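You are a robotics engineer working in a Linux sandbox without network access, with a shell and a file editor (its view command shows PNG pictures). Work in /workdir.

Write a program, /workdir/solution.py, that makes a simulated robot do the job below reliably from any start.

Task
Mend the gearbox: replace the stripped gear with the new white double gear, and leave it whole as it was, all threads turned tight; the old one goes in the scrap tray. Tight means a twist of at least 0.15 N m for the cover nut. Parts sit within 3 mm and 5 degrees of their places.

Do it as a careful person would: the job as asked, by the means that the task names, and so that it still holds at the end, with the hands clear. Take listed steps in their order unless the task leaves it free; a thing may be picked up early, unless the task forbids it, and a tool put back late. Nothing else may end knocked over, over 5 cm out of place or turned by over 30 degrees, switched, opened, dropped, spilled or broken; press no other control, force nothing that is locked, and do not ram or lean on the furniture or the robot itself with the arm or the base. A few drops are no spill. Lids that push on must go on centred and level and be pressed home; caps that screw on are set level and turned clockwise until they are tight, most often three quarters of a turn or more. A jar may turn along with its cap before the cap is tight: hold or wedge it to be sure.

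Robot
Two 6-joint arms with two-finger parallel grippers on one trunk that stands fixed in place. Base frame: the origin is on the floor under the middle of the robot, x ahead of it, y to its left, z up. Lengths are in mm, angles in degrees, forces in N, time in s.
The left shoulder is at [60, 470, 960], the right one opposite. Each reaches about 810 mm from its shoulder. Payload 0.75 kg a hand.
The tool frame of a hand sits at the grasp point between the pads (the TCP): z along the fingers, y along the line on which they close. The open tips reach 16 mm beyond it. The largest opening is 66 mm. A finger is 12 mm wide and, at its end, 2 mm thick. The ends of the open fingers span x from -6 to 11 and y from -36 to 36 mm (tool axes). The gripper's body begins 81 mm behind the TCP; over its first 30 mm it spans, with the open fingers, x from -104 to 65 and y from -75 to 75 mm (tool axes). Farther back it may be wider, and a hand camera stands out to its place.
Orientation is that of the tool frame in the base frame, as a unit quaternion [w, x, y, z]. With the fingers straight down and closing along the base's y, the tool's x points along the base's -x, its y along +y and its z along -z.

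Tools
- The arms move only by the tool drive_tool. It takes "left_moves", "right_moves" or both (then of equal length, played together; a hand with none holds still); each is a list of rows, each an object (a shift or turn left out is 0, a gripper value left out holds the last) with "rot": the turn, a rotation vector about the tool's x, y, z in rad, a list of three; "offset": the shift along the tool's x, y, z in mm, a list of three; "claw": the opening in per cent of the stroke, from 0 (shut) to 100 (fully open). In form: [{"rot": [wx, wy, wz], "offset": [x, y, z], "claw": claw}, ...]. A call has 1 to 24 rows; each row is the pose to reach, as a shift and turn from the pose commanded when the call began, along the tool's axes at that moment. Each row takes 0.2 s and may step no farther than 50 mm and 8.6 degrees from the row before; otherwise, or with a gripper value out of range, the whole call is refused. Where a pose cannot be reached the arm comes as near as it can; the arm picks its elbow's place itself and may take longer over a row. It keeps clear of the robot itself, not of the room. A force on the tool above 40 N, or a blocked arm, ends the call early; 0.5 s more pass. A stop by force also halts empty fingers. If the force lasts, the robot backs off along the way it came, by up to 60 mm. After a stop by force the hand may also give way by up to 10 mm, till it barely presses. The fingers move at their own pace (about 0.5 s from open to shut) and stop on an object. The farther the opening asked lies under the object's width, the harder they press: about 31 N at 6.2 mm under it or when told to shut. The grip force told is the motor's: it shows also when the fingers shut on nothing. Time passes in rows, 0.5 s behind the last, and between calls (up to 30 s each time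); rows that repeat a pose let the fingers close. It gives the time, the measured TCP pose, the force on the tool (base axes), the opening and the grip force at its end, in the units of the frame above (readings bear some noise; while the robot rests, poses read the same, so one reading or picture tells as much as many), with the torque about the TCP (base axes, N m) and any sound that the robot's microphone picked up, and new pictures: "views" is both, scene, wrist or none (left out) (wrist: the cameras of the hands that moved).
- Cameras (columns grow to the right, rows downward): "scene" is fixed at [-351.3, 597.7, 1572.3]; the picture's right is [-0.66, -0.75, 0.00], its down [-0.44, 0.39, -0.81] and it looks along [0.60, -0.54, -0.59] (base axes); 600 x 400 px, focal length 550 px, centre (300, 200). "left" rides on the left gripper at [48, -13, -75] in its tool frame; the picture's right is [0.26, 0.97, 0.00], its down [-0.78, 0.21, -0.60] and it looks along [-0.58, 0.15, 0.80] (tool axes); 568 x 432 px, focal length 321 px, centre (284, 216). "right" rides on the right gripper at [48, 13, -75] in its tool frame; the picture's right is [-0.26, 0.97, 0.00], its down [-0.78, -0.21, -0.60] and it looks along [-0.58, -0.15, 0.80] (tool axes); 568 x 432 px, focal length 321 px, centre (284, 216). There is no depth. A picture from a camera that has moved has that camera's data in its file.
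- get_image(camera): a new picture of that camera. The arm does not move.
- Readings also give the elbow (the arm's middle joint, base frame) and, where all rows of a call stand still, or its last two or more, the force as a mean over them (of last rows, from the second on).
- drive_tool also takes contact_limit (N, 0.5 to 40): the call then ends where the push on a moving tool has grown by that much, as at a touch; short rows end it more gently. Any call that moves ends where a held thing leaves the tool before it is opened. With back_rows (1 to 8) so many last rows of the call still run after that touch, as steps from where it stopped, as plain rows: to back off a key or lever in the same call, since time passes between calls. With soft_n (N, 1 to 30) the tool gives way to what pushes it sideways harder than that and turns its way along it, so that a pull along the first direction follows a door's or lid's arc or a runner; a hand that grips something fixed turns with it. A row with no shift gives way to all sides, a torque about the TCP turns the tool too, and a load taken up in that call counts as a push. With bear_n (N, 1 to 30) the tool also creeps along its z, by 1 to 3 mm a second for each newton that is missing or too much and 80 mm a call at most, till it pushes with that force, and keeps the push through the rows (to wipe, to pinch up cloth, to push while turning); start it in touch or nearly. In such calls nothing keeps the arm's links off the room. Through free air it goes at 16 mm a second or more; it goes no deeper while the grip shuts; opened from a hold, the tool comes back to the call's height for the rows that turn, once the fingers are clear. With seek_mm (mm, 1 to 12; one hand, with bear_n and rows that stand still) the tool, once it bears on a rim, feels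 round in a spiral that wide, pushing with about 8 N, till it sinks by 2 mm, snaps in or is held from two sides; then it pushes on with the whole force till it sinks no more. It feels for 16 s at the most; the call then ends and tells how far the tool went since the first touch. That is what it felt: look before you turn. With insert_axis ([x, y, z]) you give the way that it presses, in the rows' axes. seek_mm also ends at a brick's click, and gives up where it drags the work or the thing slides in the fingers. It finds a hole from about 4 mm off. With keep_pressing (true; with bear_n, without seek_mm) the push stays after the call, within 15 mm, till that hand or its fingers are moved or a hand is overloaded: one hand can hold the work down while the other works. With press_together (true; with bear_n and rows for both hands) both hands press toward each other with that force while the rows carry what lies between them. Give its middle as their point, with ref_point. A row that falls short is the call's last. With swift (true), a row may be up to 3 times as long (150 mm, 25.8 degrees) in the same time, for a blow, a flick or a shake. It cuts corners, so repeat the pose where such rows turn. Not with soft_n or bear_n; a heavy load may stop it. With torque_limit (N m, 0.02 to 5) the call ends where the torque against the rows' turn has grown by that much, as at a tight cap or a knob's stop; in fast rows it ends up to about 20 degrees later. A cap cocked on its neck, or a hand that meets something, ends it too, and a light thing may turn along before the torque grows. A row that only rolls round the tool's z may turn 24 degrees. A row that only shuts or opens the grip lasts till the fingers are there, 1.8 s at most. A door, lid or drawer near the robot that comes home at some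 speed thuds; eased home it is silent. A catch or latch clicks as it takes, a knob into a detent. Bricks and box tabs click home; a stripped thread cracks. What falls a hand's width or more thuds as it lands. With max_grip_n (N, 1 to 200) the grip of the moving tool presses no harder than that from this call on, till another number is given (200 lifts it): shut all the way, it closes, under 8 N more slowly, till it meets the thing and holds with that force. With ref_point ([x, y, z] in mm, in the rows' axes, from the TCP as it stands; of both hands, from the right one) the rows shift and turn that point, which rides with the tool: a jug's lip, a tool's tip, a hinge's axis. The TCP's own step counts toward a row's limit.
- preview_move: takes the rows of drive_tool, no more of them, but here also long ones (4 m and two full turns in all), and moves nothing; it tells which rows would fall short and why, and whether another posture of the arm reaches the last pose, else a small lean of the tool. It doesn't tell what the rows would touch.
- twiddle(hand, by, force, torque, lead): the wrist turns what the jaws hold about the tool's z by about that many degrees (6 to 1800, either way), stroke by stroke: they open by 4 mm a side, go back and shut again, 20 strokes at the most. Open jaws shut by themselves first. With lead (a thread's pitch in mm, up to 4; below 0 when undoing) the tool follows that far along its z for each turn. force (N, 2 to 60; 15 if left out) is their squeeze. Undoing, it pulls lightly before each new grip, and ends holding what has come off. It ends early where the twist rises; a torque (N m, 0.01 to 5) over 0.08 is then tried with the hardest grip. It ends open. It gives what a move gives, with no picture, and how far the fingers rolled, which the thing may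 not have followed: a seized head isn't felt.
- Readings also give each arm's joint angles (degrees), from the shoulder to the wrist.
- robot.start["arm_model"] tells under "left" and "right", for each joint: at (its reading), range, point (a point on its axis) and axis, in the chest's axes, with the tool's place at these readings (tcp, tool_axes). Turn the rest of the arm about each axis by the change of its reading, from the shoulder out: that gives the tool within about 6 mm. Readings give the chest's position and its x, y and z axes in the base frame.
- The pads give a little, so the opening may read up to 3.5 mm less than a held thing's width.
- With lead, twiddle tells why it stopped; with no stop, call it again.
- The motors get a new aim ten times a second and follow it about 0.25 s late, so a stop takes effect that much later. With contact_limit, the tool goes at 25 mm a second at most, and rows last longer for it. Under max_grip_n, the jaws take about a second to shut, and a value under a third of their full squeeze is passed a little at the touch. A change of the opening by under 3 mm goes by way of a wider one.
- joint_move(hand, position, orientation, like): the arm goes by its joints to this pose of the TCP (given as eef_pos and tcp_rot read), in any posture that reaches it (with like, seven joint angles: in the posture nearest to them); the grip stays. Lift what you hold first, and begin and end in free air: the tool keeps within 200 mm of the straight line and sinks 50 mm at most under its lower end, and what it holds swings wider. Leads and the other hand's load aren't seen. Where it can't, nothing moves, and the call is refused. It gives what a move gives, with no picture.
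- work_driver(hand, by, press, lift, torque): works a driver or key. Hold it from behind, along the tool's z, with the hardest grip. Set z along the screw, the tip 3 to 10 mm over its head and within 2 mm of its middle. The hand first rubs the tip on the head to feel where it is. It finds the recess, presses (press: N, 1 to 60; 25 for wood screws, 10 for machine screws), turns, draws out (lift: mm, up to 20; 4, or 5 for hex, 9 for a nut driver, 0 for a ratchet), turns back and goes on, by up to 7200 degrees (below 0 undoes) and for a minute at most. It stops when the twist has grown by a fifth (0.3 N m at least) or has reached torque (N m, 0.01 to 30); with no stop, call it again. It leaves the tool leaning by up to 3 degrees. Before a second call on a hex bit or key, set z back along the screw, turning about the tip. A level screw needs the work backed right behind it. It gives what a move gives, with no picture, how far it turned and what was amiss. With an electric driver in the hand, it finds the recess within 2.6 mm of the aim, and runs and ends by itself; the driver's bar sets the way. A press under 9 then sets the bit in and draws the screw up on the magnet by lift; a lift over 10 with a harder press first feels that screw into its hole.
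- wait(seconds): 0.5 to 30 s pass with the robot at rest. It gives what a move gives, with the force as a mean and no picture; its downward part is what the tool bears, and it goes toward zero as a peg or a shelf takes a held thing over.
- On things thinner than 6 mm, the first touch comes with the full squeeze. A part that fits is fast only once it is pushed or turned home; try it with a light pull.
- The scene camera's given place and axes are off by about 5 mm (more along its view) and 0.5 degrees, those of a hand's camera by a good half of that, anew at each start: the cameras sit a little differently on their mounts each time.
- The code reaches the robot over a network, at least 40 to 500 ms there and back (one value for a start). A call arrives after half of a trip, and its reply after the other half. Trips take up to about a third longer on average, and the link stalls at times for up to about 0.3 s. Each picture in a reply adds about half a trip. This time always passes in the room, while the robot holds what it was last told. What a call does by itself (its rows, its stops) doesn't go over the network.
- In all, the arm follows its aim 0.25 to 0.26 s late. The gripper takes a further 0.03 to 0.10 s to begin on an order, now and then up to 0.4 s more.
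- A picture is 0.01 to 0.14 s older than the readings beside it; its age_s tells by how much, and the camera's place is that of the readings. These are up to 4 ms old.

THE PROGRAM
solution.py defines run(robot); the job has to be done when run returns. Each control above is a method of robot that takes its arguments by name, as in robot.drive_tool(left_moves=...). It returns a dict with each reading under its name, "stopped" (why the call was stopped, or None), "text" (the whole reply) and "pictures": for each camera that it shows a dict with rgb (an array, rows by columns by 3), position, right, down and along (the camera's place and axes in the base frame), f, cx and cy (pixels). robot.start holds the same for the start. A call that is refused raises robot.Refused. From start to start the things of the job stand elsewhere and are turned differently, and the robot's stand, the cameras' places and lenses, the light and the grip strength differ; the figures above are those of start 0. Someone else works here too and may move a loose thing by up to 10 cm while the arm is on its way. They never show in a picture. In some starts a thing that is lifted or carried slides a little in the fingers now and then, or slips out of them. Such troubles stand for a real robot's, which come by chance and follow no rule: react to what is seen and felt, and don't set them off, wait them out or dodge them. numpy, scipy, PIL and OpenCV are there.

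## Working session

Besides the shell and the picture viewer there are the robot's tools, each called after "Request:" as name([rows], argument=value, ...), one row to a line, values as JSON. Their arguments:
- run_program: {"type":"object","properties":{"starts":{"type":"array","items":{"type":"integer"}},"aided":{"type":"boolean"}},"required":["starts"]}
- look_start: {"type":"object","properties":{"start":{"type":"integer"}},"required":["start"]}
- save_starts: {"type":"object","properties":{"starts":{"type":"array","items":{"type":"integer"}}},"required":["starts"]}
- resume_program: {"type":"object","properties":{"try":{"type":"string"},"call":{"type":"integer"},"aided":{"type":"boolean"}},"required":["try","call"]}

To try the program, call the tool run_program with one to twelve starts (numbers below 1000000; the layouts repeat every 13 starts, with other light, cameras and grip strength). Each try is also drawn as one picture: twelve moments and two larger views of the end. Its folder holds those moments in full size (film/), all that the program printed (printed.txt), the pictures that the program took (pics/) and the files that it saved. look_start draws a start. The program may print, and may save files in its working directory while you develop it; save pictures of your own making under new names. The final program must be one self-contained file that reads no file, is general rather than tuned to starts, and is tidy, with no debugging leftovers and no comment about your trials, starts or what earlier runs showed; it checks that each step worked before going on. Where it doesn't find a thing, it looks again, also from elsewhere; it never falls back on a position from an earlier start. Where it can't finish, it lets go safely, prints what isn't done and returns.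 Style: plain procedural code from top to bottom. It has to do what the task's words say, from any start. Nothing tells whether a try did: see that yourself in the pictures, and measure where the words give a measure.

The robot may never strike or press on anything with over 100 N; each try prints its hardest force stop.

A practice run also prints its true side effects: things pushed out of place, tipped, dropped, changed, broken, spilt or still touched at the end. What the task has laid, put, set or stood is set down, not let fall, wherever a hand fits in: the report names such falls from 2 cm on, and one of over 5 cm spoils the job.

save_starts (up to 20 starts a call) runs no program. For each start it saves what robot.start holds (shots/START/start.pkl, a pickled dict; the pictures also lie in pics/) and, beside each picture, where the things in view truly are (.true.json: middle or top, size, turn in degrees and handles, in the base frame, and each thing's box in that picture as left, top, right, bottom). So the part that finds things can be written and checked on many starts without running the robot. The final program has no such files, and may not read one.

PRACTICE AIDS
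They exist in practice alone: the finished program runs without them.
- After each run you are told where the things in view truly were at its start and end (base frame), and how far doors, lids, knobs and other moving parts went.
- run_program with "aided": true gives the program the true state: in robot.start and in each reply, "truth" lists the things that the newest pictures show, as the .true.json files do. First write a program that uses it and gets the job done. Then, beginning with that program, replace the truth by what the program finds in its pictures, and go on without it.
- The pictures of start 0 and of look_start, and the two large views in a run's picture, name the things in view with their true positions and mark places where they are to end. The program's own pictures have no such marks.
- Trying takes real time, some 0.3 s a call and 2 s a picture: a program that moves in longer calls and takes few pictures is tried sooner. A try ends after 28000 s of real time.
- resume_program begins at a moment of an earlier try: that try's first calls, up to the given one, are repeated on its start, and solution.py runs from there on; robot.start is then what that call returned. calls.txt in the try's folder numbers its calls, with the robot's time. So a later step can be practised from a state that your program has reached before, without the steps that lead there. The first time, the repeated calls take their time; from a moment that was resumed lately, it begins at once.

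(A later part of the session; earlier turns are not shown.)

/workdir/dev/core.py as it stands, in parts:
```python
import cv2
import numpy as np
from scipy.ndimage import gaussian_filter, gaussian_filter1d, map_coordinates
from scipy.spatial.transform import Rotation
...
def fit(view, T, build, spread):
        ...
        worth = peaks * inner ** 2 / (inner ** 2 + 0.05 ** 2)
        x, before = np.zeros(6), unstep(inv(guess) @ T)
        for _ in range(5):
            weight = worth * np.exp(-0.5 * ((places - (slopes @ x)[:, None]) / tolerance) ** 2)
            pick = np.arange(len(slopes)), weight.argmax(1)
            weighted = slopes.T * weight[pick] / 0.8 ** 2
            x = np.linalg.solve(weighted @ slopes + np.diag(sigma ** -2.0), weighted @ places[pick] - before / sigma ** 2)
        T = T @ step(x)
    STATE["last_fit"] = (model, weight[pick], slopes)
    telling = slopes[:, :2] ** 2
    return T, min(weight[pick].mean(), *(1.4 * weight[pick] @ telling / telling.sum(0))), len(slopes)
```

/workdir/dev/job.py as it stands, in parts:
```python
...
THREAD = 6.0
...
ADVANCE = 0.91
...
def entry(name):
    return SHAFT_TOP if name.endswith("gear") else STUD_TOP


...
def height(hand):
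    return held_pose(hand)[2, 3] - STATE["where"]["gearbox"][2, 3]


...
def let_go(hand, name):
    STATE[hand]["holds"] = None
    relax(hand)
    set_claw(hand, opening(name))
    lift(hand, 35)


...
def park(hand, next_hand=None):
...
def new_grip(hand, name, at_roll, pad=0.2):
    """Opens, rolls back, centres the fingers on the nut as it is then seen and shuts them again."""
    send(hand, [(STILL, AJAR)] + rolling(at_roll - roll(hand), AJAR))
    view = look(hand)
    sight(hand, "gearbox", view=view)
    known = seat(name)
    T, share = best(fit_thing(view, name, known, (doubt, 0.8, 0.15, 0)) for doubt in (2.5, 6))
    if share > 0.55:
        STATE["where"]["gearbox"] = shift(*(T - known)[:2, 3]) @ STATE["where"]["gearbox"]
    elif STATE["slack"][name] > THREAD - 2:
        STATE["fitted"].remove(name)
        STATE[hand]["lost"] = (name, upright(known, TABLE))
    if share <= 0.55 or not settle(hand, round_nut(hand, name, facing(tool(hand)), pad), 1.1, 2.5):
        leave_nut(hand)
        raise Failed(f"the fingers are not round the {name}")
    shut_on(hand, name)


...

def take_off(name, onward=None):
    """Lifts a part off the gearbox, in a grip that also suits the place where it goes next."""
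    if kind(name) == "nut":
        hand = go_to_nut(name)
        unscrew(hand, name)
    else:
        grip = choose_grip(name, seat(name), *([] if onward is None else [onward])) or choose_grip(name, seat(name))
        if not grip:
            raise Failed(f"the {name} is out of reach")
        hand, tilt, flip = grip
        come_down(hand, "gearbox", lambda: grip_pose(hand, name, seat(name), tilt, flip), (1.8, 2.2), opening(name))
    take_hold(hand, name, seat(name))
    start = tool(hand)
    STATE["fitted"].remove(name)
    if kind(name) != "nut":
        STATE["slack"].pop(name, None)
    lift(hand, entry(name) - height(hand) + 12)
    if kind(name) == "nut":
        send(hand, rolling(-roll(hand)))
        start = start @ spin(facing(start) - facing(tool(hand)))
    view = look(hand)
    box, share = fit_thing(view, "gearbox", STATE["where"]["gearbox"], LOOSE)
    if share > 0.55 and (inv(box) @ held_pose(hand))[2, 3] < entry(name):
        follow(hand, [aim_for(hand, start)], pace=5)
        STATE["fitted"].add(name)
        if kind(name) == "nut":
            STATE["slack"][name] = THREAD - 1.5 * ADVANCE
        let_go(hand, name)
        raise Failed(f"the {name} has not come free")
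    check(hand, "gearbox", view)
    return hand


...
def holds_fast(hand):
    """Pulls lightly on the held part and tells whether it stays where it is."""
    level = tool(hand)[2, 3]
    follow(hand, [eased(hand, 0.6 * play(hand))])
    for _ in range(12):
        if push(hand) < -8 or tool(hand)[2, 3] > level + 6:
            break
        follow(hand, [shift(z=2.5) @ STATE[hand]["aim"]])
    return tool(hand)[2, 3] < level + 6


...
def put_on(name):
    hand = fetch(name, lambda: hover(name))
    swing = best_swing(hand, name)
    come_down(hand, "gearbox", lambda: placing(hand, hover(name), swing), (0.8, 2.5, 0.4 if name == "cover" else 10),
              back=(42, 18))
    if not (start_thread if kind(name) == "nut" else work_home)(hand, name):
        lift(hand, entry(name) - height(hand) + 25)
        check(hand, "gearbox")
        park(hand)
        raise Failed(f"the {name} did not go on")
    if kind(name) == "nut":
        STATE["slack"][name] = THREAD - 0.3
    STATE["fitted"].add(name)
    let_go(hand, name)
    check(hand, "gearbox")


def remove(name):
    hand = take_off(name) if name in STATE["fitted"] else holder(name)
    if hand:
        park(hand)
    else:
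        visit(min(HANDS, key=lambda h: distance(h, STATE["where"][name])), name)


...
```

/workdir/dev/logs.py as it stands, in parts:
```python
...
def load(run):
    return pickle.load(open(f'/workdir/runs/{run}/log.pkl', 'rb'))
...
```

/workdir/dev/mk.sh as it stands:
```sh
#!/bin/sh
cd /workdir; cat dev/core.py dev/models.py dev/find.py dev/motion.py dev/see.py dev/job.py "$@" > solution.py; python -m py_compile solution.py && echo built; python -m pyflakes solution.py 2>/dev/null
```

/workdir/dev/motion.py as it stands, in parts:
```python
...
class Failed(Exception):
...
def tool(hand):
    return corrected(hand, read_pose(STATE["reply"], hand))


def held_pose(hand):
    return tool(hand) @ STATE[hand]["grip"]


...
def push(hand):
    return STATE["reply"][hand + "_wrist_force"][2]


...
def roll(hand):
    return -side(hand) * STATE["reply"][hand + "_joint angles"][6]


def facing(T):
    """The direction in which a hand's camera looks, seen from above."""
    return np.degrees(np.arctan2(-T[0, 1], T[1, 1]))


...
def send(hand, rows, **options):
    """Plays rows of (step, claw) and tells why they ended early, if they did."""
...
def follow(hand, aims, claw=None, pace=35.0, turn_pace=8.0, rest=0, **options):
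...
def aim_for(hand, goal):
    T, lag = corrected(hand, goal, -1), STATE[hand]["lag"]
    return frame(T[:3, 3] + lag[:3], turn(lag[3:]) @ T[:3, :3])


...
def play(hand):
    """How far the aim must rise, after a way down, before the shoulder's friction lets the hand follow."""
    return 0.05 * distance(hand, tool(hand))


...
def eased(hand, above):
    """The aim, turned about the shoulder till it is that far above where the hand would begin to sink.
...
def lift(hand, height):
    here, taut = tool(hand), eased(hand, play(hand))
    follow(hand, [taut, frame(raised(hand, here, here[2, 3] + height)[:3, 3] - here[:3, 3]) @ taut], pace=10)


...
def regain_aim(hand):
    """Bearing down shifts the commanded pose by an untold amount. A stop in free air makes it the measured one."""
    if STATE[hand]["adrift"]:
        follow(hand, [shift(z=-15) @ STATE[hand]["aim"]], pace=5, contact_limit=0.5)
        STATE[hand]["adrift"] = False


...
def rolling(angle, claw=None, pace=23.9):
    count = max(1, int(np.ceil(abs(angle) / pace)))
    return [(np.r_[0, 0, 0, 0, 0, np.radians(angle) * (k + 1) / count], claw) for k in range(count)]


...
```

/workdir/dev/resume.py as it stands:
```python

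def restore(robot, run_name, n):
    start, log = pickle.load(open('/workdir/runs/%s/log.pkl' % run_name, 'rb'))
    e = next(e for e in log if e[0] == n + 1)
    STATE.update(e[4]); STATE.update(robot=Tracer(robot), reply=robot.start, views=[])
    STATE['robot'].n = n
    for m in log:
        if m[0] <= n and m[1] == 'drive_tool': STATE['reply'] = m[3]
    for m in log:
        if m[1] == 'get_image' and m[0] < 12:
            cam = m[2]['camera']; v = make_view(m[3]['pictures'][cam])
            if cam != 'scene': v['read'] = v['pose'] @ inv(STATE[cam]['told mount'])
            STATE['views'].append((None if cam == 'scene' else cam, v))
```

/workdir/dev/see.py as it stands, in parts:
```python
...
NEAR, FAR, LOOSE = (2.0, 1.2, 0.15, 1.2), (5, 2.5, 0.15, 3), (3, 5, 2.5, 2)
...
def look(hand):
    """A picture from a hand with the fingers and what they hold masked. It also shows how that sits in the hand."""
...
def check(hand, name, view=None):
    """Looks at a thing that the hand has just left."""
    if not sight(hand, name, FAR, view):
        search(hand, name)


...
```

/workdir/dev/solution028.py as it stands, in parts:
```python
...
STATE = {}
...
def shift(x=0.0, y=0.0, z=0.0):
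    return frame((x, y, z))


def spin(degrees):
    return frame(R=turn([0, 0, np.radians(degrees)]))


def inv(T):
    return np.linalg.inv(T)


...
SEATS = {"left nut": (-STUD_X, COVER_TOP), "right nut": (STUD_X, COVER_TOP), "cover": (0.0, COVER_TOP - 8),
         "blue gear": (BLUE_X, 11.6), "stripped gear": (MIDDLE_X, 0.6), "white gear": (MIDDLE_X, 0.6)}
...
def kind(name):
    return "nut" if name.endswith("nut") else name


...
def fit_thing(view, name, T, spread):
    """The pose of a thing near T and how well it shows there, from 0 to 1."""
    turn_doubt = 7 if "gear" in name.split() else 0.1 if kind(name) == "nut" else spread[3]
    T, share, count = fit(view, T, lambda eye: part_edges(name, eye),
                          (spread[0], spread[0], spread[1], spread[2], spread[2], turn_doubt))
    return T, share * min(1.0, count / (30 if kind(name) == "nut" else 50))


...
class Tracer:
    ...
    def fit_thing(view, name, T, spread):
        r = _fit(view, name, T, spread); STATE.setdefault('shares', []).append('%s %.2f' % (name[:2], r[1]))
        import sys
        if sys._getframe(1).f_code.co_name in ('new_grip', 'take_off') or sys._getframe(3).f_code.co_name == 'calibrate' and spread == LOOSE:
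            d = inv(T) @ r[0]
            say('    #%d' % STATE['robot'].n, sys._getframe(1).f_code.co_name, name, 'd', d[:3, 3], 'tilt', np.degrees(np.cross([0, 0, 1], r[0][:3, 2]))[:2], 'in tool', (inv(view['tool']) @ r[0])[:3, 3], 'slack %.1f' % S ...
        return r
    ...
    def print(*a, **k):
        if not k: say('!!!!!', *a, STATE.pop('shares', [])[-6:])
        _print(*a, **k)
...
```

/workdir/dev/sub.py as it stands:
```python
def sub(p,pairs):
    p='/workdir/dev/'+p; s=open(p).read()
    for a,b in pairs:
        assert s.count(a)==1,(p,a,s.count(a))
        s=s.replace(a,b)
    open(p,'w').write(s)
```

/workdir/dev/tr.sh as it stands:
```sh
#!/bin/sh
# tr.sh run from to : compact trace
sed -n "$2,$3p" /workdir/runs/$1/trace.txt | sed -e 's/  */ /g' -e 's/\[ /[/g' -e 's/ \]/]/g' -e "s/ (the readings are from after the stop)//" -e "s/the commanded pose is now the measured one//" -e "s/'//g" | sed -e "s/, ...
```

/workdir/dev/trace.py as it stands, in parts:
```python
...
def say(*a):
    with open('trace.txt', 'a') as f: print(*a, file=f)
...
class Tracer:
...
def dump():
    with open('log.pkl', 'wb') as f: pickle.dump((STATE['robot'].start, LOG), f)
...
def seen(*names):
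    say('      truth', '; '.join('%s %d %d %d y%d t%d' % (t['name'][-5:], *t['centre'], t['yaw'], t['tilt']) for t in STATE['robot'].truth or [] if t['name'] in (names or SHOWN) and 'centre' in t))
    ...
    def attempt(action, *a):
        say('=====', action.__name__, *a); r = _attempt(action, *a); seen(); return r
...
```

```bash
cd /workdir; grep -h "regain_aim" runs/029_start113/trace.txt | head -2; grep -h "touch_down" runs/029_start113/trace.txt | head -2; grep -h "tighten<" runs/029_start104/trace.txt | grep stopped | head -1;  grep -c "regain_aim" runs/029_*/trace.txt | tr '\n' ' '; grep -h "regain_aim" runs/029_*/trace.txt | grep -vc stopped
python - <<'E'
import re,glob,numpy as np
pat=re.compile(r' *(\d+) t=\d+ (\w) (\S+) \[(.*?)\] off \[(.*?)\] F \[(.*?)\] (\S+) w (\S+)')
free=[];hf=[]
for f in sorted(glob.glob('/workdir/runs/02[6789]_*/trace.txt')):
    cur=[];prev=None
    for l in open(f):
        m=pat.match(l)
        if not m: continue
        z=float(m[4].split()[2]); F=float(m[6].split(',')[2]); w=float(m[8])
        if m[3].startswith('holds_fast'):
            if not cur: z0=prev
            cur.append((round(z-z0,1),F))
        elif cur: hf.append((f.split('/')[-2],cur,m[3])); cur=[]
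        if m[3].startswith('lift<take_off') and 19<w<22: free.append(F)
        prev=z
print('free',np.percentile(free,[0,1,5,25,50,75,100]),len(free))
print(len(hf))
for n,c,nx in hf:
    if c[-1][0]>2 or 'let_go' not in nx: print(n,nx,c)
E
```

```text
247 t=376 r regain_aim<travel [397.7 102.8 848.6] off [0. 0. 0.] F [-4.5, -10.6, -1.0] 0.04 w 33.1 0.1 roll 25.3 stopped in row 2 (right hand): the force on the tool changed by as much as was asked; the commanded pose now lies on the row's line, as far along as the tool got 
279 t=420 l regain_aim<travel [403.5  63.1 838. ] off [0. 0. 0.] F [1.7, -2.4, 0.7] 0.03 w 32.8 0.0 roll -61.2 stopped in row 3 (left hand): the force on the tool changed by as much as was asked; the commanded pose now lies on the row's line, as far along as the tool got 
 90 t=142 l touch_down<park [459.3 269.9 739.9] off [0. 0. 0.] F [1.8, -1.0, 3.0] -0.02 w 20.9 33.2 roll -5.7 stopped in row 9 (left hand): the force on the tool changed by as much as was asked; the commanded pose now lies on the row's line, as far along as the tool got 
153 t=247 l touch_down<park [408.7 290.2 738.7] off [0. 0. 0.] F [1.0, -0.8, 1.4] 0.06 w 20.5 33.5 roll -8.5 stopped in row 10 (left hand): the force on the tool changed by as much as was asked; the commanded pose now lies on the row's line, as far along as the tool got 
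373 t=536 r tighten<refit [422.5 -37.8 830.2] off [0. 0. 0.] F [0.8, 2.2, 0.5] -0.14 w 20.5 23.9 roll -106.8 stopped in row 5 (right hand): the torque grew by the amount asked 
runs/029_start103/trace.txt:4 runs/029_start104/trace.txt:4 runs/029_start105/trace.txt:5 runs/029_start106/trace.txt:5 runs/029_start107/trace.txt:5 runs/029_start108/trace.txt:5 runs/029_start109/trace.txt:5 runs/029_start110/trace.txt:5 runs/029_start111/trace.txt:4 runs/029_start112/trace.txt:4 runs/029_start113/trace.txt:4 runs/029_start114/trace.txt:5 0
free [-5.6   -5.315 -4.825 -4.325 -3.9   -3.5   -2.2  ] 96
93
027_start79 relax<let_go [(0.0, -5.6), (0.0, -6.8), (0.4, -6.8), (1.5, -7.6), (3.2, -8.7)]
027_start87 relax<let_go [(-0.2, -5.2), (-0.2, -7.3), (0.0, -8.0), (0.5, -7.5), (2.3, -8.3)]
027_start89 lift<put_on [(2.3, -4.4), (5.3, -3.8), (8.1, -2.4)]
027_start89 lift<put_on [(1.1, -2.8), (3.2, -2.2), (4.6, -2.4), (7.6, -2.1)]
027_start89 lift<put_on [(0.6, -3.7), (2.1, -4.1), (5.3, -4.0), (9.7, -3.5)]
027_start89 lift<put_on [(0.3, -3.5), (2.1, -4.8), (2.8, -3.4), (4.7, -4.9), (6.6, -5.1)]
027_start89 lift<put_on [(0.6, -2.3), (3.1, -2.8), (4.4, -2.8), (5.6, -4.4), (8.9, -3.0)]
028_start100 relax<let_go [(-0.3, 2.2), (-0.3, -3.0), (-0.2, -5.2), (-0.1, -6.5), (0.0, -6.1), (0.4, -7.5), (1.0, -7.0), (2.1, -7.7), (3.0, -9.2)]
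029_start110 relax<let_go [(0.2, -0.2), (0.7, -3.2), (0.7, -3.1), (1.0, -5.9), (1.6, -7.0), (3.1, -8.6)]
029_start112 relax<let_go [(0.8, -7.4), (2.9, -7.1), (3.1, -9.0)]
029_start113 lift<put_on [(-0.2, -5.5), (-0.1, -6.2), (0.2, -6.6), (0.8, -6.8), (1.1, -6.7), (2.3, -6.9), (3.6, -7.7), (4.0, -7.8), (4.4, -7.2), (6.2, -9.9)]
```

```bash
cd /workdir; cat > dev/lags.py <<'E'
import re,glob,sys,numpy as np
for f in sorted(glob.glob(f'/workdir/runs/{sys.argv[1]}*/trace.txt')):
    last={}; out=[]; wait=None
    for l in open(f):
        m=re.match(r' *(\d+) t=\d+ (\w) (\S+) \[.*?\] off \[(.*?)\]',l)
        if not m: continue
        if m[3].startswith(('lower<','travel<')):
            last[m[2]]=np.array(m[4].split(),float)
            if wait and wait[0]==m[2] and m[3].startswith(('lower<','travel<come')): out.append('%s %s>%s'%(m[2],wait[1].round(0),last[m[2]].round(0))); wait=None
        if m[3].startswith('regain'): wait=(m[2],last[m[2]])
    print(f.split('/')[-2][9:],' '.join(out).replace('.','').replace('  ',' '))
E
python dev/lags.py 029; python - <<'E'
import pickle,collections,re,glob
c=collections.Counter()
for r in ('029_start113','029_start104','028_start102'):
    s,log=pickle.load(open(f'/workdir/runs/{r}/log.pkl','rb'))
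    for e in log:
        if e[1]=='drive_tool':
            t=e[3]['text']
            for l in t.split('\n'):
                if not l.startswith(('time_s','left_','right_','chest','pictures')): c[(tuple(sorted(k for k in e[2] if 'moves' not in k)),re.sub(r'-?[\d.]+','#',l))]+=1
for k,v in c.most_common(): print(v,k)
E
```

```text
103 r [ 2 1 11]>[ -2 -0 -10] l [ 2 -2 9]>[ 0 -1 8]
104 l [-0 3 9]>[ 2 -4 8] r [ 3 0 11]>[-1 1 13] l [ 1 -5 12]>[ 1 -0 11]
105 l [0 1 5]>[ 1 -2 11] r [ 4 3 11]>[ 1 -0 -6] l [ 0 -1 8]>[-1 -1 9]
106 l [-2 3 5]>[ 3 -3 4] r [ 1 2 11]>[-0 -1 -0] l [-0 -4 10]>[ 2 -0 10]
107 r [1 0 4]>[4 4 9] r [ 1 4 12]>[2 2 9] r [ 0 1 10]>[ 2 3 10] r [1 3 9]>[ 0 -1 5] l [-0 -1 4]>[ 1 -2 11]
108 l [ 0 -2 4]>[ 3 -3 11] l [ 0 -2 6]>[-1 -3 6] l [2 0 7]>[0 0 5] l [ 1 -0 5]>[ 1 -2 8] l [-0 -3 6]>[2 0 6]
109 r [-2 1 4]>[ 2 4 10] r [ 2 3 11]>[ -2 -0 -13] l [ 2 -2 11]>[-1 -0 11]
110 r [ 1 0 -2]>[2 4 9] r [ 2 2 16]>[ 1 2 11] l [-0 -3 9]>[ 2 2 10]
111 r [ 2 -0 9]>[ 1 2 10] r [3 3 8]>[ 4 3 10] r [2 2 8]>[-1 0 -8] r [-1 4 6]>[ -0 -1 -10]
112 r [-0 -0 2]>[1 3 3] r [ 2 1 10]>[4 1 9] r [ 1 1 10]>[ 4 5 10] r [ 4 2 12]>[-1 -1 5]
113 l [-0 -1 10]>[ 3 -3 8] l [ 2 -1 10]>[ 2 -4 10] l [-0 -2 10]>[20 5 16]
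114 r [-2 -1 -1]>[ 2 4 11] r [ 0 2 16]>[-0 1 11] l [ 1 0 14]>[ 2 -0 9]
567 ((), "right joints allow a turn about the tool's z of: [#, #]")
425 ((), "left joints allow a turn about the tool's z of: [#, #]")
28 (('torque_limit',), "right joints allow a turn about the tool's z of: [#, #]")
16 (('contact_limit',), "left joints allow a turn about the tool's z of: [#, #]")
16 (('contact_limit',), "stopped in row # (left hand): the force on the tool changed by as much as was asked; the commanded pose now lies on the row's line, as far along as the tool got")
15 ((), 'stops so far: #, the hardest at # N')
13 (('bear_n', 'insert_axis'), "right joints allow a turn about the tool's z of: [#, #]")
10 (('torque_limit',), "left joints allow a turn about the tool's z of: [#, #]")
9 (('contact_limit',), "right joints allow a turn about the tool's z of: [#, #]")
8 (('contact_limit',), "stopped in row # (right hand): the force on the tool changed by as much as was asked; the commanded pose now lies on the row's line, as far along as the tool got")
8 (('bear_n', 'insert_axis'), "left joints allow a turn about the tool's z of: [#, #]")
8 ((), 'stopped in row # (left hand): the force on the tool passed its limit at # N (the readings are from after the stop); the commanded pose is now the measured one')
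7 (('torque_limit',), 'stopped in row # (right hand): the torque grew by the amount asked; the commanded pose is now the measured one')
3 ((), 'stops so far: #')
2 ((), 'stopped in row # (left hand): the arm was blocked; the commanded pose is now the measured one')
2 (('bear_n', 'insert_axis', 'seek_mm'), "right joints allow a turn about the tool's z of: [#, #]")
2 (('bear_n', 'insert_axis', 'seek_mm'), 'the right tool went since the first touch: [#, #, #]')
2 (('torque_limit',), 'stopped in row # (left hand): the torque grew by the amount asked; the commanded pose is now the measured one')
1 (('bear_n', 'insert_axis', 'seek_mm'), 'stopped in row # (right hand): it sank and bears again, or is held from two sides; the commanded pose is now the measured one')
```

```bash
cd /workdir; python - <<'E'
import re,glob,sys,numpy as np
for f in sorted(glob.glob(f'/workdir/runs/029*/trace.txt')):
    last={}; out=[]; wait=None; seek={}
    for l in open(f):
        m=re.match(r' *(\d+) t=\d+ (\w) (\S+) \[.*?\] off \[(.*?)\]',l)
        if not m: continue
        off=np.array(m[4].split(),float)
        if 'first touch' in l: seek[m[2]]=1
        if m[3].startswith(('lower<','travel<')):
            if wait and wait[0]==m[2]:
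                if np.hypot(*wait[1][:2])>7 or wait[2]: out.append('%s%s %s>%s'%(m[2],'S'*wait[2],wait[1].round(0),off.round(0)))
                wait=None
        if m[3].startswith('regain'): wait=(m[2],last[m[2]],seek.pop(m[2],0))
        last[m[2]]=off
    print(f.split('/')[-2][9:],' '.join(out).replace('.','').replace('  ',' '))
E
```

```text
103 lS [ -3  3 -15]>[-0 1 4] rS [ -7 -4 -18]>[ -2 -0 -10] lS [ 5 12 -10]>[ 0 -1 8]
104 l [ -5  9 -19]>[ 2 -4 8] rS [ -2 -2 -16]>[ 0 -0 -12]
105 lS [ -2  4 -18]>[ 1 -2 11]
106 rS [ -2 -5 -22]>[-1 1 3] lS [-15 -4 -15]>[-2 -1 2] lS [-13  1 -12]>[ 2 -0 10]
107 rS [ -3 -3 -12]>[2 2 9]
108 l [-7 2 -7]>[2 0 6]
109 rS [ -1 -3 -20]>[ 2 4 10] rS [ -2 -4 -16]>[-1 1 4]
110 r [ -3 -6 -30]>[2 4 9] rS [-14  4 -10]>[ 2  1 -13] lS [ -0 14 -16]>[ 2 2 10]
111 rS [ -3 -3 -17]>[ 4 3 10]
112 rS [ -3 -3 -19]>[4 1 9]
113 l [ -4  7 -20]>[ 3 -3 8] l [ -5 10 -34]>[0 0 0]
114 r [ -6 -5 -28]>[ 2 4 11] rS [ -2 -3 -19]>[-1 -1 6] lS [-5 18 -8]>[ 2 -0 9]
```

```bash
cd /workdir; python - <<'E'
import re,glob,numpy as np,collections
pat=re.compile(r' *(\d+) t=\d+ (\w) (\S+) \[(.*?)\] off \[(.*?)\] F \[(.*?)\] (\S+) w (\S+)')
D=collections.defaultdict(list)
for f in sorted(glob.glob('/workdir/runs/0[12][6789]_*/trace.txt')):
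    prev=None
    for l in open(f):
        m=pat.match(l)
        if not m: continue
        z=float(m[4].split()[2]); F=float(m[6].split(',')[2]); w=float(m[8])
        if m[3].startswith(('lift<take_off','lift<put_on','lift<pick_up')): D[m[3],'nut' if 19<w<22 else 'cover' if w>40 else 'gear'].append((F,z-prev,f.split('/')[-2],m[1]))
        prev=z
for k,v in D.items():
    a=np.array([x[:2] for x in v]); print(k,len(v),np.percentile(a[:,0],[0,1,5,50,100]).round(1),'rise',np.percentile(a[:,1],[0,5,50,100]).round(0),[x[2:] for x in sorted(v)[:2]])
E
```

```text
('lift<take_off', 'nut') 161 [-5.6 -5.2 -4.8 -3.9 -2.2] rise [10. 10. 14. 19.] [('028_start95', '61'), ('026_start74', '85')]
('lift<take_off', 'cover') 80 [-5.5 -5.5 -5.2 -4.3 -2.7] rise [21. 23. 25. 32.] [('029_start110', '153'), ('016_start20', '179')]
('lift<take_off', 'gear') 159 [-5.6 -5.3 -4.9 -4.1 -2.9] rise [30. 37. 44. 57.] [('016_start20', '220'), ('017_start37', '195')]
('lift<pick_up', 'gear') 161 [-9.1 -6.9 -5.2 -4.4 -3.1] rise [26. 28. 33. 38.] [('017_start33', '223'), ('028_start94', '256')]
('lift<pick_up', 'cover') 82 [-6.5 -6.3 -6.1 -5.2 -3.7] rise [26. 30. 34. 37.] [('027_start88', '300'), ('017_start42', '311')]
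('lift<pick_up', 'nut') 153 [-6.  -5.3 -5.1 -4.1 -2.8] rise [30. 31. 33. 37.] [('028_start100', '491'), ('016_start19', '507')]
('lift<put_on', 'gear') 3 [-4.  -4.  -4.  -4.  -3.6] rise [24. 26. 50. 62.] [('018_start46', '240'), ('027_start79', '262')]
('lift<put_on', 'nut') 7 [-14.3 -13.7 -11.2  -3.8  -3.3] rise [10. 16. 37. 40.] [('029_start113', '345'), ('017_start39', '540')]
('lift<put_on', 'cover') 1 [-4.2 -4.2 -4.2 -4.2 -4.2] rise [26. 26. 26. 26.] [('027_start88', '328')]
```

```bash
cd /workdir/dev; python - <<'E'
from sub import sub
sub('job.py',[('''def take_off(name, onward=None):
''','''def draw_off(hand, name):
    """Lifts the held part clear of its pin. One that takes the gearbox along is set back and let go."""
    back, level = eased(hand, 0), height(hand)
    lift(hand, entry(name) - level + 12)
    stuck = push(hand) < -8
    if not stuck:
        if kind(name) == "nut":
            back = back @ spin(-roll(hand))
            send(hand, rolling(-roll(hand)))
        view = look(hand)
        box, share = fit_thing(view, "gearbox", STATE["where"]["gearbox"], LOOSE)
        if share <= 0.55 or (inv(box) @ held_pose(hand))[2, 3] > entry(name):
            return check(hand, "gearbox", view)
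    follow(hand, [back], pace=5)
    STATE["fitted"].add(name)
    if kind(name) == "nut":
        STATE["slack"][name] = THREAD - 1.5 * ADVANCE
    elif level > SEATS[name][1] + 2.5:
        STATE["slack"][name] = level - SEATS[name][1]
    let_go(hand, name)
    raise Failed(f"the {name} has not come free")


def take_off(name, onward=None):
'''),
('''    start = tool(hand)
    STATE["fitted"].remove(name)
    if kind(name) != "nut":
        STATE["slack"].pop(name, None)
    lift(hand, entry(name) - height(hand) + 12)
    if kind(name) == "nut":
        send(hand, rolling(-roll(hand)))
        start = start @ spin(facing(start) - facing(tool(hand)))
    view = look(hand)
    box, share = fit_thing(view, "gearbox", STATE["where"]["gearbox"], LOOSE)
    if share > 0.55 and (inv(box) @ held_pose(hand))[2, 3] < entry(name):
        follow(hand, [aim_for(hand, start)], pace=5)
        STATE["fitted"].add(name)
        if kind(name) == "nut":
            STATE["slack"][name] = THREAD - 1.5 * ADVANCE
        let_go(hand, name)
        raise Failed(f"the {name} has not come free")
    check(hand, "gearbox", view)
    return hand
''','''    STATE["fitted"].remove(name)
    if kind(name) != "nut":
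        STATE["slack"].pop(name, None)
    draw_off(hand, name)
    return hand
'''),
('''    """Pulls lightly on the held part and tells whether it stays where it is."""
    level = tool(hand)[2, 3]
    follow(hand, [eased(hand, 0.6 * play(hand))])
    for _ in range(12):
        if push(hand) < -8 or tool(hand)[2, 3] > level + 6:
            break
        follow(hand, [shift(z=2.5) @ STATE[hand]["aim"]])
    return tool(hand)[2, 3] < level + 6
''','''    """Pulls lightly on the held part and tells whether it stays put or takes up the gearbox's weight."""
    level = tool(hand)[2, 3]
    follow(hand, [eased(hand, 0.6 * play(hand))])
    for _ in range(16):
        follow(hand, [shift(z=2.5) @ STATE[hand]["aim"]])
        rise = tool(hand)[2, 3] - level
        if push(hand) < -8 or rise > 9:
            break
    fast = push(hand) < -6.5 or rise < 6
    if fast and rise > 1.5:
        follow(hand, [eased(hand, -rise)], pace=8)
    return fast
'''),
('''        lift(hand, entry(name) - height(hand) + 25)
        check(hand, "gearbox")
        park(hand)
''','''        draw_off(hand, name)
        park(hand)
''')])
sub('motion.py',[('''A stop in free air makes it the measured one."""''','''A stop in free air sets it to where the hand is."""''')])
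E
grep -n "def rolling" -A4 motion.py; grep -n "^def roll" -A2 motion.py
```

```text
270:def rolling(angle, claw=None, pace=23.9):
271-    count = max(1, int(np.ceil(abs(angle) / pace)))
272-    return [(np.r_[0, 0, 0, 0, 0, np.radians(angle) * (k + 1) / count], claw) for k in range(count)]
273-
274-
69:def roll(hand):
70-    return -side(hand) * STATE["reply"][hand + "_joint angles"][6]
71-
--
270:def rolling(angle, claw=None, pace=23.9):
271-    count = max(1, int(np.ceil(abs(angle) / pace)))
272-    return [(np.r_[0, 0, 0, 0, 0, np.radians(angle) * (k + 1) / count], claw) for k in range(count)]
```

```bash
cd /workdir; cat > dev/ex15.py <<'E'

def run(robot):
    restore(robot, '029_start113', 334)
    hand, name = 'left', 'right nut'
    try:
        say('===== holds_fast', holds_fast(hand)); seen()
        try: draw_off(hand, name)
        except Failed as e: say('!!!!! first', e)
        look(hand); seen()
        attempt(refit, name)
    except Failed as e: say('!!!!! END', e)
    finally: dump()
E
dev/mk.sh /workdir/dev/trace.py /workdir/dev/resume.py /workdir/dev/ex15.py; grep -n "^334\|^ 334" runs/029_start113/calls.txt | cut -c1-200
```

```text
built
334:334 490.0 s drive_tool
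```

Request:
resume_program(try="029_start113", call=334, aided=true)

```text
start 113: the program ran to its end; ended at 624 s after 85 calls; force stops 0; side effects: none; picture: runs/030_start113/film.png
truly, at the start (base frame, mm): gearbox frame middle [391.0, 83.0, 769.0], turned -85.0 degrees; pinion middle [387.0, 127.0, 772.0], turned -85.0 degrees; white double gear middle [502.0, -66.0, 737.0], turned 22.0 degrees; blue gear middle [393.0, 51.0, 789.0], turned -85.0 degrees; gearbox cover middle [391.0, 83.0, 806.0], turned -85.0 degrees; cover nut middle [385.0, 159.0, 817.0], turned -85.0 degrees; cover nut middle [397.0, 7.0, 817.0], turned -85.0 degrees; stripped gear middle [391.0, 89.0, 783.0], turned -85.0 degrees; scrap tray top [518.0, 169.0, 724.0], turned 176.0 degrees; scrap tray middle [518.0, 169.0, 734.0], turned 176.0 degrees; test probe middle [604.0, 240.0, 726.0], turned -90.0 degrees; printed wheel middle [622.0, 348.0, 760.0], turned to 0.0 degrees (shut 0.0, open 360.0)
truly, at the end (base frame, mm): gearbox frame middle [370.0, 88.0, 769.0], turned -93.0 degrees; pinion middle [373.0, 132.0, 772.0], turned -68.0 degrees; white double gear middle [371.0, 94.0, 783.0], turned 5.0 degrees; blue gear middle [369.0, 56.0, 789.0], turned -43.0 degrees; gearbox cover middle [370.0, 88.0, 806.0], turned -93.0 degrees; cover nut middle [446.0, 270.0, 727.0], turned -89.0 degrees; cover nut middle [366.0, 12.0, 817.0], turned -75.0 degrees; stripped gear middle [518.0, 161.0, 741.0], turned -74.0 degrees; scrap tray top [518.0, 169.0, 724.0], turned 176.0 degrees; scrap tray middle [518.0, 169.0, 734.0], turned 176.0 degrees; insulated screwdriver middle [594.0, -133.0, 726.0], turned 180.0 degrees; long link middle [647.0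, 30.0, 728.0], turned -82.0 degrees; short link middle [639.0, -141.0, 728.0], turned -110.0 degrees; red meter lead middle [690.0, 85.0, 726.0]; circuit board middle [620.0, -290.0, 726.0], turned -85.0 degrees
truly, parts that move: printed wheel turns from 0 (shut) to 360 (open) degrees: 0 at the start, 0 to 0 on the way, 0 at the end; space bar slides from 0 (shut) to 2 (open) mm: -0 at the start, -0 to -0 on the way, -0 at the end
```

```bash
cd /workdir; dev/tr.sh 030_start113 1 32 220
```

```text
335 t=491 l holds_fast<run [401. 17.7 832.1] off [-3.5 2.5 -7.4] F [-3.0, 2.1, -5.3] -0.05 w 20.9 33.2 roll 93.0 
336 t=492 l holds_fast<run [401. 17.7 832.2] off [-3.5 2.5 -9.8] F [-3.0, 2.3, -6.3] -0.05 w 20.9 33.1 roll 93.0 
337 t=493 l holds_fast<run [400.9 17.9 832.5] off [-3.6 2.7 -12.] F [-3.1, 1.8, -6.8] -0.04 w 20.9 33.1 roll 93.0 
338 t=494 l holds_fast<run [400.4 18.4 832.9] off [-4.1 3.2 -14.1] F [-0.9, 1.0, -7.6] -0.03 w 20.9 32.9 roll 93.0 
339 t=495 l holds_fast<run [400.2 18.7 833.3] off [-4.3 3.5 -16.2] F [1.3, -0.9, -6.9] -0.03 w 20.9 33.1 roll 93.0 
340 t=496 l holds_fast<run [399.5 19.1 834.5] off [-5. 3.9 -17.5] F [-2.7, 1.1, -7.5] -0.01 w 20.9 33.2 roll 93.0 
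341 t=496 l holds_fast<run [399.6 19.8 835.9] off [-4.9 4.6 -18.6] F [-2.1, 2.6, -8.2] -0.04 w 20.9 33.3 roll 93.0 
342 t=498 l holds_fast<run [398.2 18.1 833.8] off [-2.2 -2.7 11.1] F [-3.2, 1.1, 2.0] -0.04 w 20.9 33.0 roll 93.0 
===== holds_fast True
 truth frame 382 90 770 y-86 t1; inion 379 134 772 y-63 t1; gear 381 97 784 y13 t1; gear 384 59 790 y-32 t1; cover 382 90 807 y-86 t1; r nut 446 270 727 y-89 t0; r nut 387 15 824 y170 t1; gear 518 161 741 y-74 t0; tray 5
343 t=500 l lift<draw_off [397.6 21.3 838.8] off [-6.7 5.8 -31.1] F [-0.2, -0.7, -10.8] -0.02 w 20.5 32.5 roll 92.8 
344 t=503 l draw_off<run [399.8 18.9 834.8] off [-0.8 -1.5 10.5] F [-4.2, 1.6, 1.5] -0.04 w 20.9 32.6 roll 92.8 
345 t=504 l relax<let_go [399.7 18.6 834.4] off [-2.8 0.7 -3.6] F [-1.2, -1.1, -2.8] 0.03 w 20.9 32.8 roll 92.9 
346 t=505 l set_claw<let_go [400.2 18.9 834.5] off [-2.3 1. -3.5] F [-1.0, 1.7, -1.2] 0.03 w 32.8 0.0 roll 92.9 
347 t=507 l lift<let_go [401. 19.1 868.8] off [-3.3 3.7 -19.5] F [-0.8, 0.3, -3.3] 0.0 w 32.8 0.0 roll 93.1 
!!!!! first the right nut has not come free
 truth frame 383 90 769 y-85 t0; inion 379 134 772 y-62 t0; gear 382 96 783 y14 t0; gear 385 58 789 y-34 t0; cover 383 90 806 y-85 t0; r nut 446 270 727 y-89 t0; r nut 389 14 823 y170 t0; gear 518 161 741 y-74 t0; tray 5
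===== refit right nut
349 t=508 l regain_aim<travel [401.4 19. 869.7] off [0. 0. 0.] F [-3.2, 3.8, -0.6] -0.02 w 32.8 0.2 roll 93.1 stopped in row 2 (left hand): the force on the tool changed by as much as was asked; the commanded pose now li
350 t=511 l travel<come_down [406.6 18.2 892.8] off [1.7 -1.9 11.5] F [1.8, -2.3, 2.0] 0.04 w 32.8 0.1 roll 29.2 
 #351 gearbox [394.7 92.8 765.3] -84.4 [ge 0.82] T(383 90 769 y-85 t0) 
352 t=513 l lower<come_down [402.9 17.3 856.9] off [2.5 -1.5 11.2] F [2.3, -1.9, 2.4] -0.02 w 32.8 0.0 roll 29.0 
 #353 gearbox [396.4 93.3 766.2] -85.3 [ge 0.71] T(383 90 769 y-85 t0) 
354 t=514 l lower<come_down [401.6 16.3 835.1] off [1.4 -2.6 10.4] F [1.5, -2.8, 2.8] 0.02 w 32.8 0.0 roll 28.9 
355 t=515 l relax<come_down [401.9 16.5 833.4] off [-0. 0. -4.1] F [1.7, -2.5, -0.9] -0.02 w 32.8 0.1 roll 28.9 
 #356 gearbox [396.8 93. 765.3] -84.3 [ge 0.63] T(383 90 769 y-85 t0) 
357 t=518 l new_grip<tighten [400.7 17.3 830.5] off [-1.2 0.8 -7.] F [-1.1, 1.4, -1.0] -0.01 w 32.8 0.0 roll -164.2 
 #358 gearbox [394.3 94.2 765.] -84.8 [ge 0.75] T(383 90 769 y-85 t0) 
359 t=520 l lift<lower [400.7 17.6 854.2] off [-2.6 3. -20.6] F [-0.6, 1.5, -4.4] 0.04 w 32.8 0.1 roll -164.9 
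360 t=522 l lower<settle [401.4 16.5 836.1] off [0.8 -4.8 11.6] F [2.9, -3.2, 2.3] 0.02 w 32.8 0.1 roll -164.3 
361 t=523 l relax<settle [401.5 17.2 834.6] off [-0.8 -1.7 -2.7] F [-0.2, -0.7, -1.0] 0.01 w 32.8 0.0 roll -164.2 
362 t=524 l nudge<settle [402.5 18.6 834.5] off [-0.3 -1.8 -2.9] F [5.2, -8.1, -0.5] -0.02 w 32.8 0.1 roll -164.2 
```

```bash
cd /workdir; cat > dev/anom.py <<'E'
import re,glob,sys,numpy as np,collections
pat=re.compile(r' *(\d+) t=(\d+) (\w) (\S+) \[(.*?)\] off \[(.*?)\] F \[(.*?)\] (\S+) w (\S+)')
for f in sorted(sum((glob.glob(f'/workdir/runs/{p}*/trace.txt') for p in sys.argv[1:]),[])):
    out=[];step='';cnt=collections.Counter()
    for l in open(f):
        if l.startswith('====='): step=l[6:].strip()
        if 'settled False' in l: out.append('unsettled:'+step)
        m=pat.match(l)
        if not m: continue
        F=np.array(m[7].split(','),float)
        if F[2]>17 or F[2]<-9.5 and 'holds' not in m[4] or np.hypot(*F[:2])>20: out.append('%s %s %s'%(m[1],m[4],F.round(0)))
        if m[4].startswith(('press_on<work','lower<settle','tighten<','slide_gearbox')): cnt[step,m[4]]+=1
    out+=['%s %s x%d'%(*k,v) for k,v in cnt.items() if v>(8 if k[1].startswith(('tighten','slide')) else 4)]
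    print(f.split('/')[-2],' | '.join(out)[:420])
E
python dev/anom.py 028 029
```

```text
028_start100 remove right nut lower<settle x5 | refit right nut lower<settle x7
028_start101 refit right nut lower<settle x6
028_start102 433 lower<settle [ -7. -14.  31.] | 436 lower<settle [-0. -2. 19.] | 439 lower<settle [-3. -3. 20.] | 442 lower<settle [-3. -2. 20.] | 445 lower<settle [-1. -2. 21.] | 451 lower<settle [-1. -2. 17.] | 457 lower<settle [-0. -2. 21.] | unsettled:refit right nut | 608 slide_gearbox<slide_back [-15. -14.   0.] | refit right nut lower<settle x11 | refit left nut lower<settle x5
028_start91 remove right nut lower<settle x5
028_start92 
028_start93 
028_start94 501 press_on<start_thread [ 13. -17.   5.] | 502 press<start_thread [ 12. -17.   5.] | refit left nut lower<settle x6
028_start95 276 press_on<work_home [-1.  1. 19.] | 389 relax<let_go [  0.  -3. -11.]
028_start96 381 lower<settle [ 1. -1. 18.] | 491 press<pull_tight [-6.  7. 17.]
028_start97 refit right nut lower<settle x5
028_start98 117 unscrew<take_off [-5. -3. 18.] | 443 relax<let_go [ -5.  -4. -10.]
028_start99 97 unscrew<take_off [-1. -1. 17.] | refit right nut lower<settle x5
029_start103 
029_start104 
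029_start105 
029_start106 refit white gear press_on<work_home x5
029_start107 74 press<unscrew [ 0. -1. 18.] | remove left nut lower<settle x6 | refit left nut lower<settle x5
029_start108 
029_start109 158 set_claw<let_go [-10.   4.  18.] | 295 press_on<work_home [-12. -17.   8.]
029_start110 
029_start111 remove left nut lower<settle x5
029_start112 refit left nut lower<settle x5
029_start113 31 slide_gearbox<bring_within_reach [ 13. -16.   0.] | 32 slide_gearbox<bring_within_reach [ 12. -17.  -0.] | 345 lift<put_on [ -1.   5. -14.] | 349 travel<come_down [ 16. -22.  22.] | 351 lift<expect [ -9.  13. -14.] | 353 travel<come_down [ 11. -20.  19.] | 355 lift<expect [ -8.   8. -16.] | 357 travel<come_down [16. -8. 22.] | 359 lift<expect [ -7.   9. -17.] | 361 travel<come_down [15. -9. 23.] | 363 lift<expect 
029_start114 519 slide_gearbox<bring_within_reach [-12.  20.  -0.] | 520 slide_gearbox<bring_within_reach [-9. 19.  0.] | remove right nut lower<settle x7 | refit right nut lower<settle x8
```

```bash
cd /workdir/dev; grep -ln last_fit *.py; python - <<'E'
from sub import sub
sub('core.py',[('''    STATE["last_fit"] = (model, weight[pick], slopes)
''',''),
('''import cv2
import numpy as np
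''','''"""Mends the gearbox: nuts, cover and blue gear come off, the stripped gear goes in the scrap tray,
the white gear goes on, and all is put back with the nuts tight.

Things are found by colour and placed by fitting their edges in the hands' pictures, so that the fingers are steered
by what their own camera sees. A step that goes wrong begins anew from how things then are.
Lengths are in mm, angles in degrees; a pose is a 4 x 4 matrix.
"""
import cv2
import numpy as np
''')])
E
cd ..; dev/mk.sh /workdir/dev/trace.py
```

```text
an6.py
core.py
draw.py
solution017.py
solution028.py
trace.py
built
```

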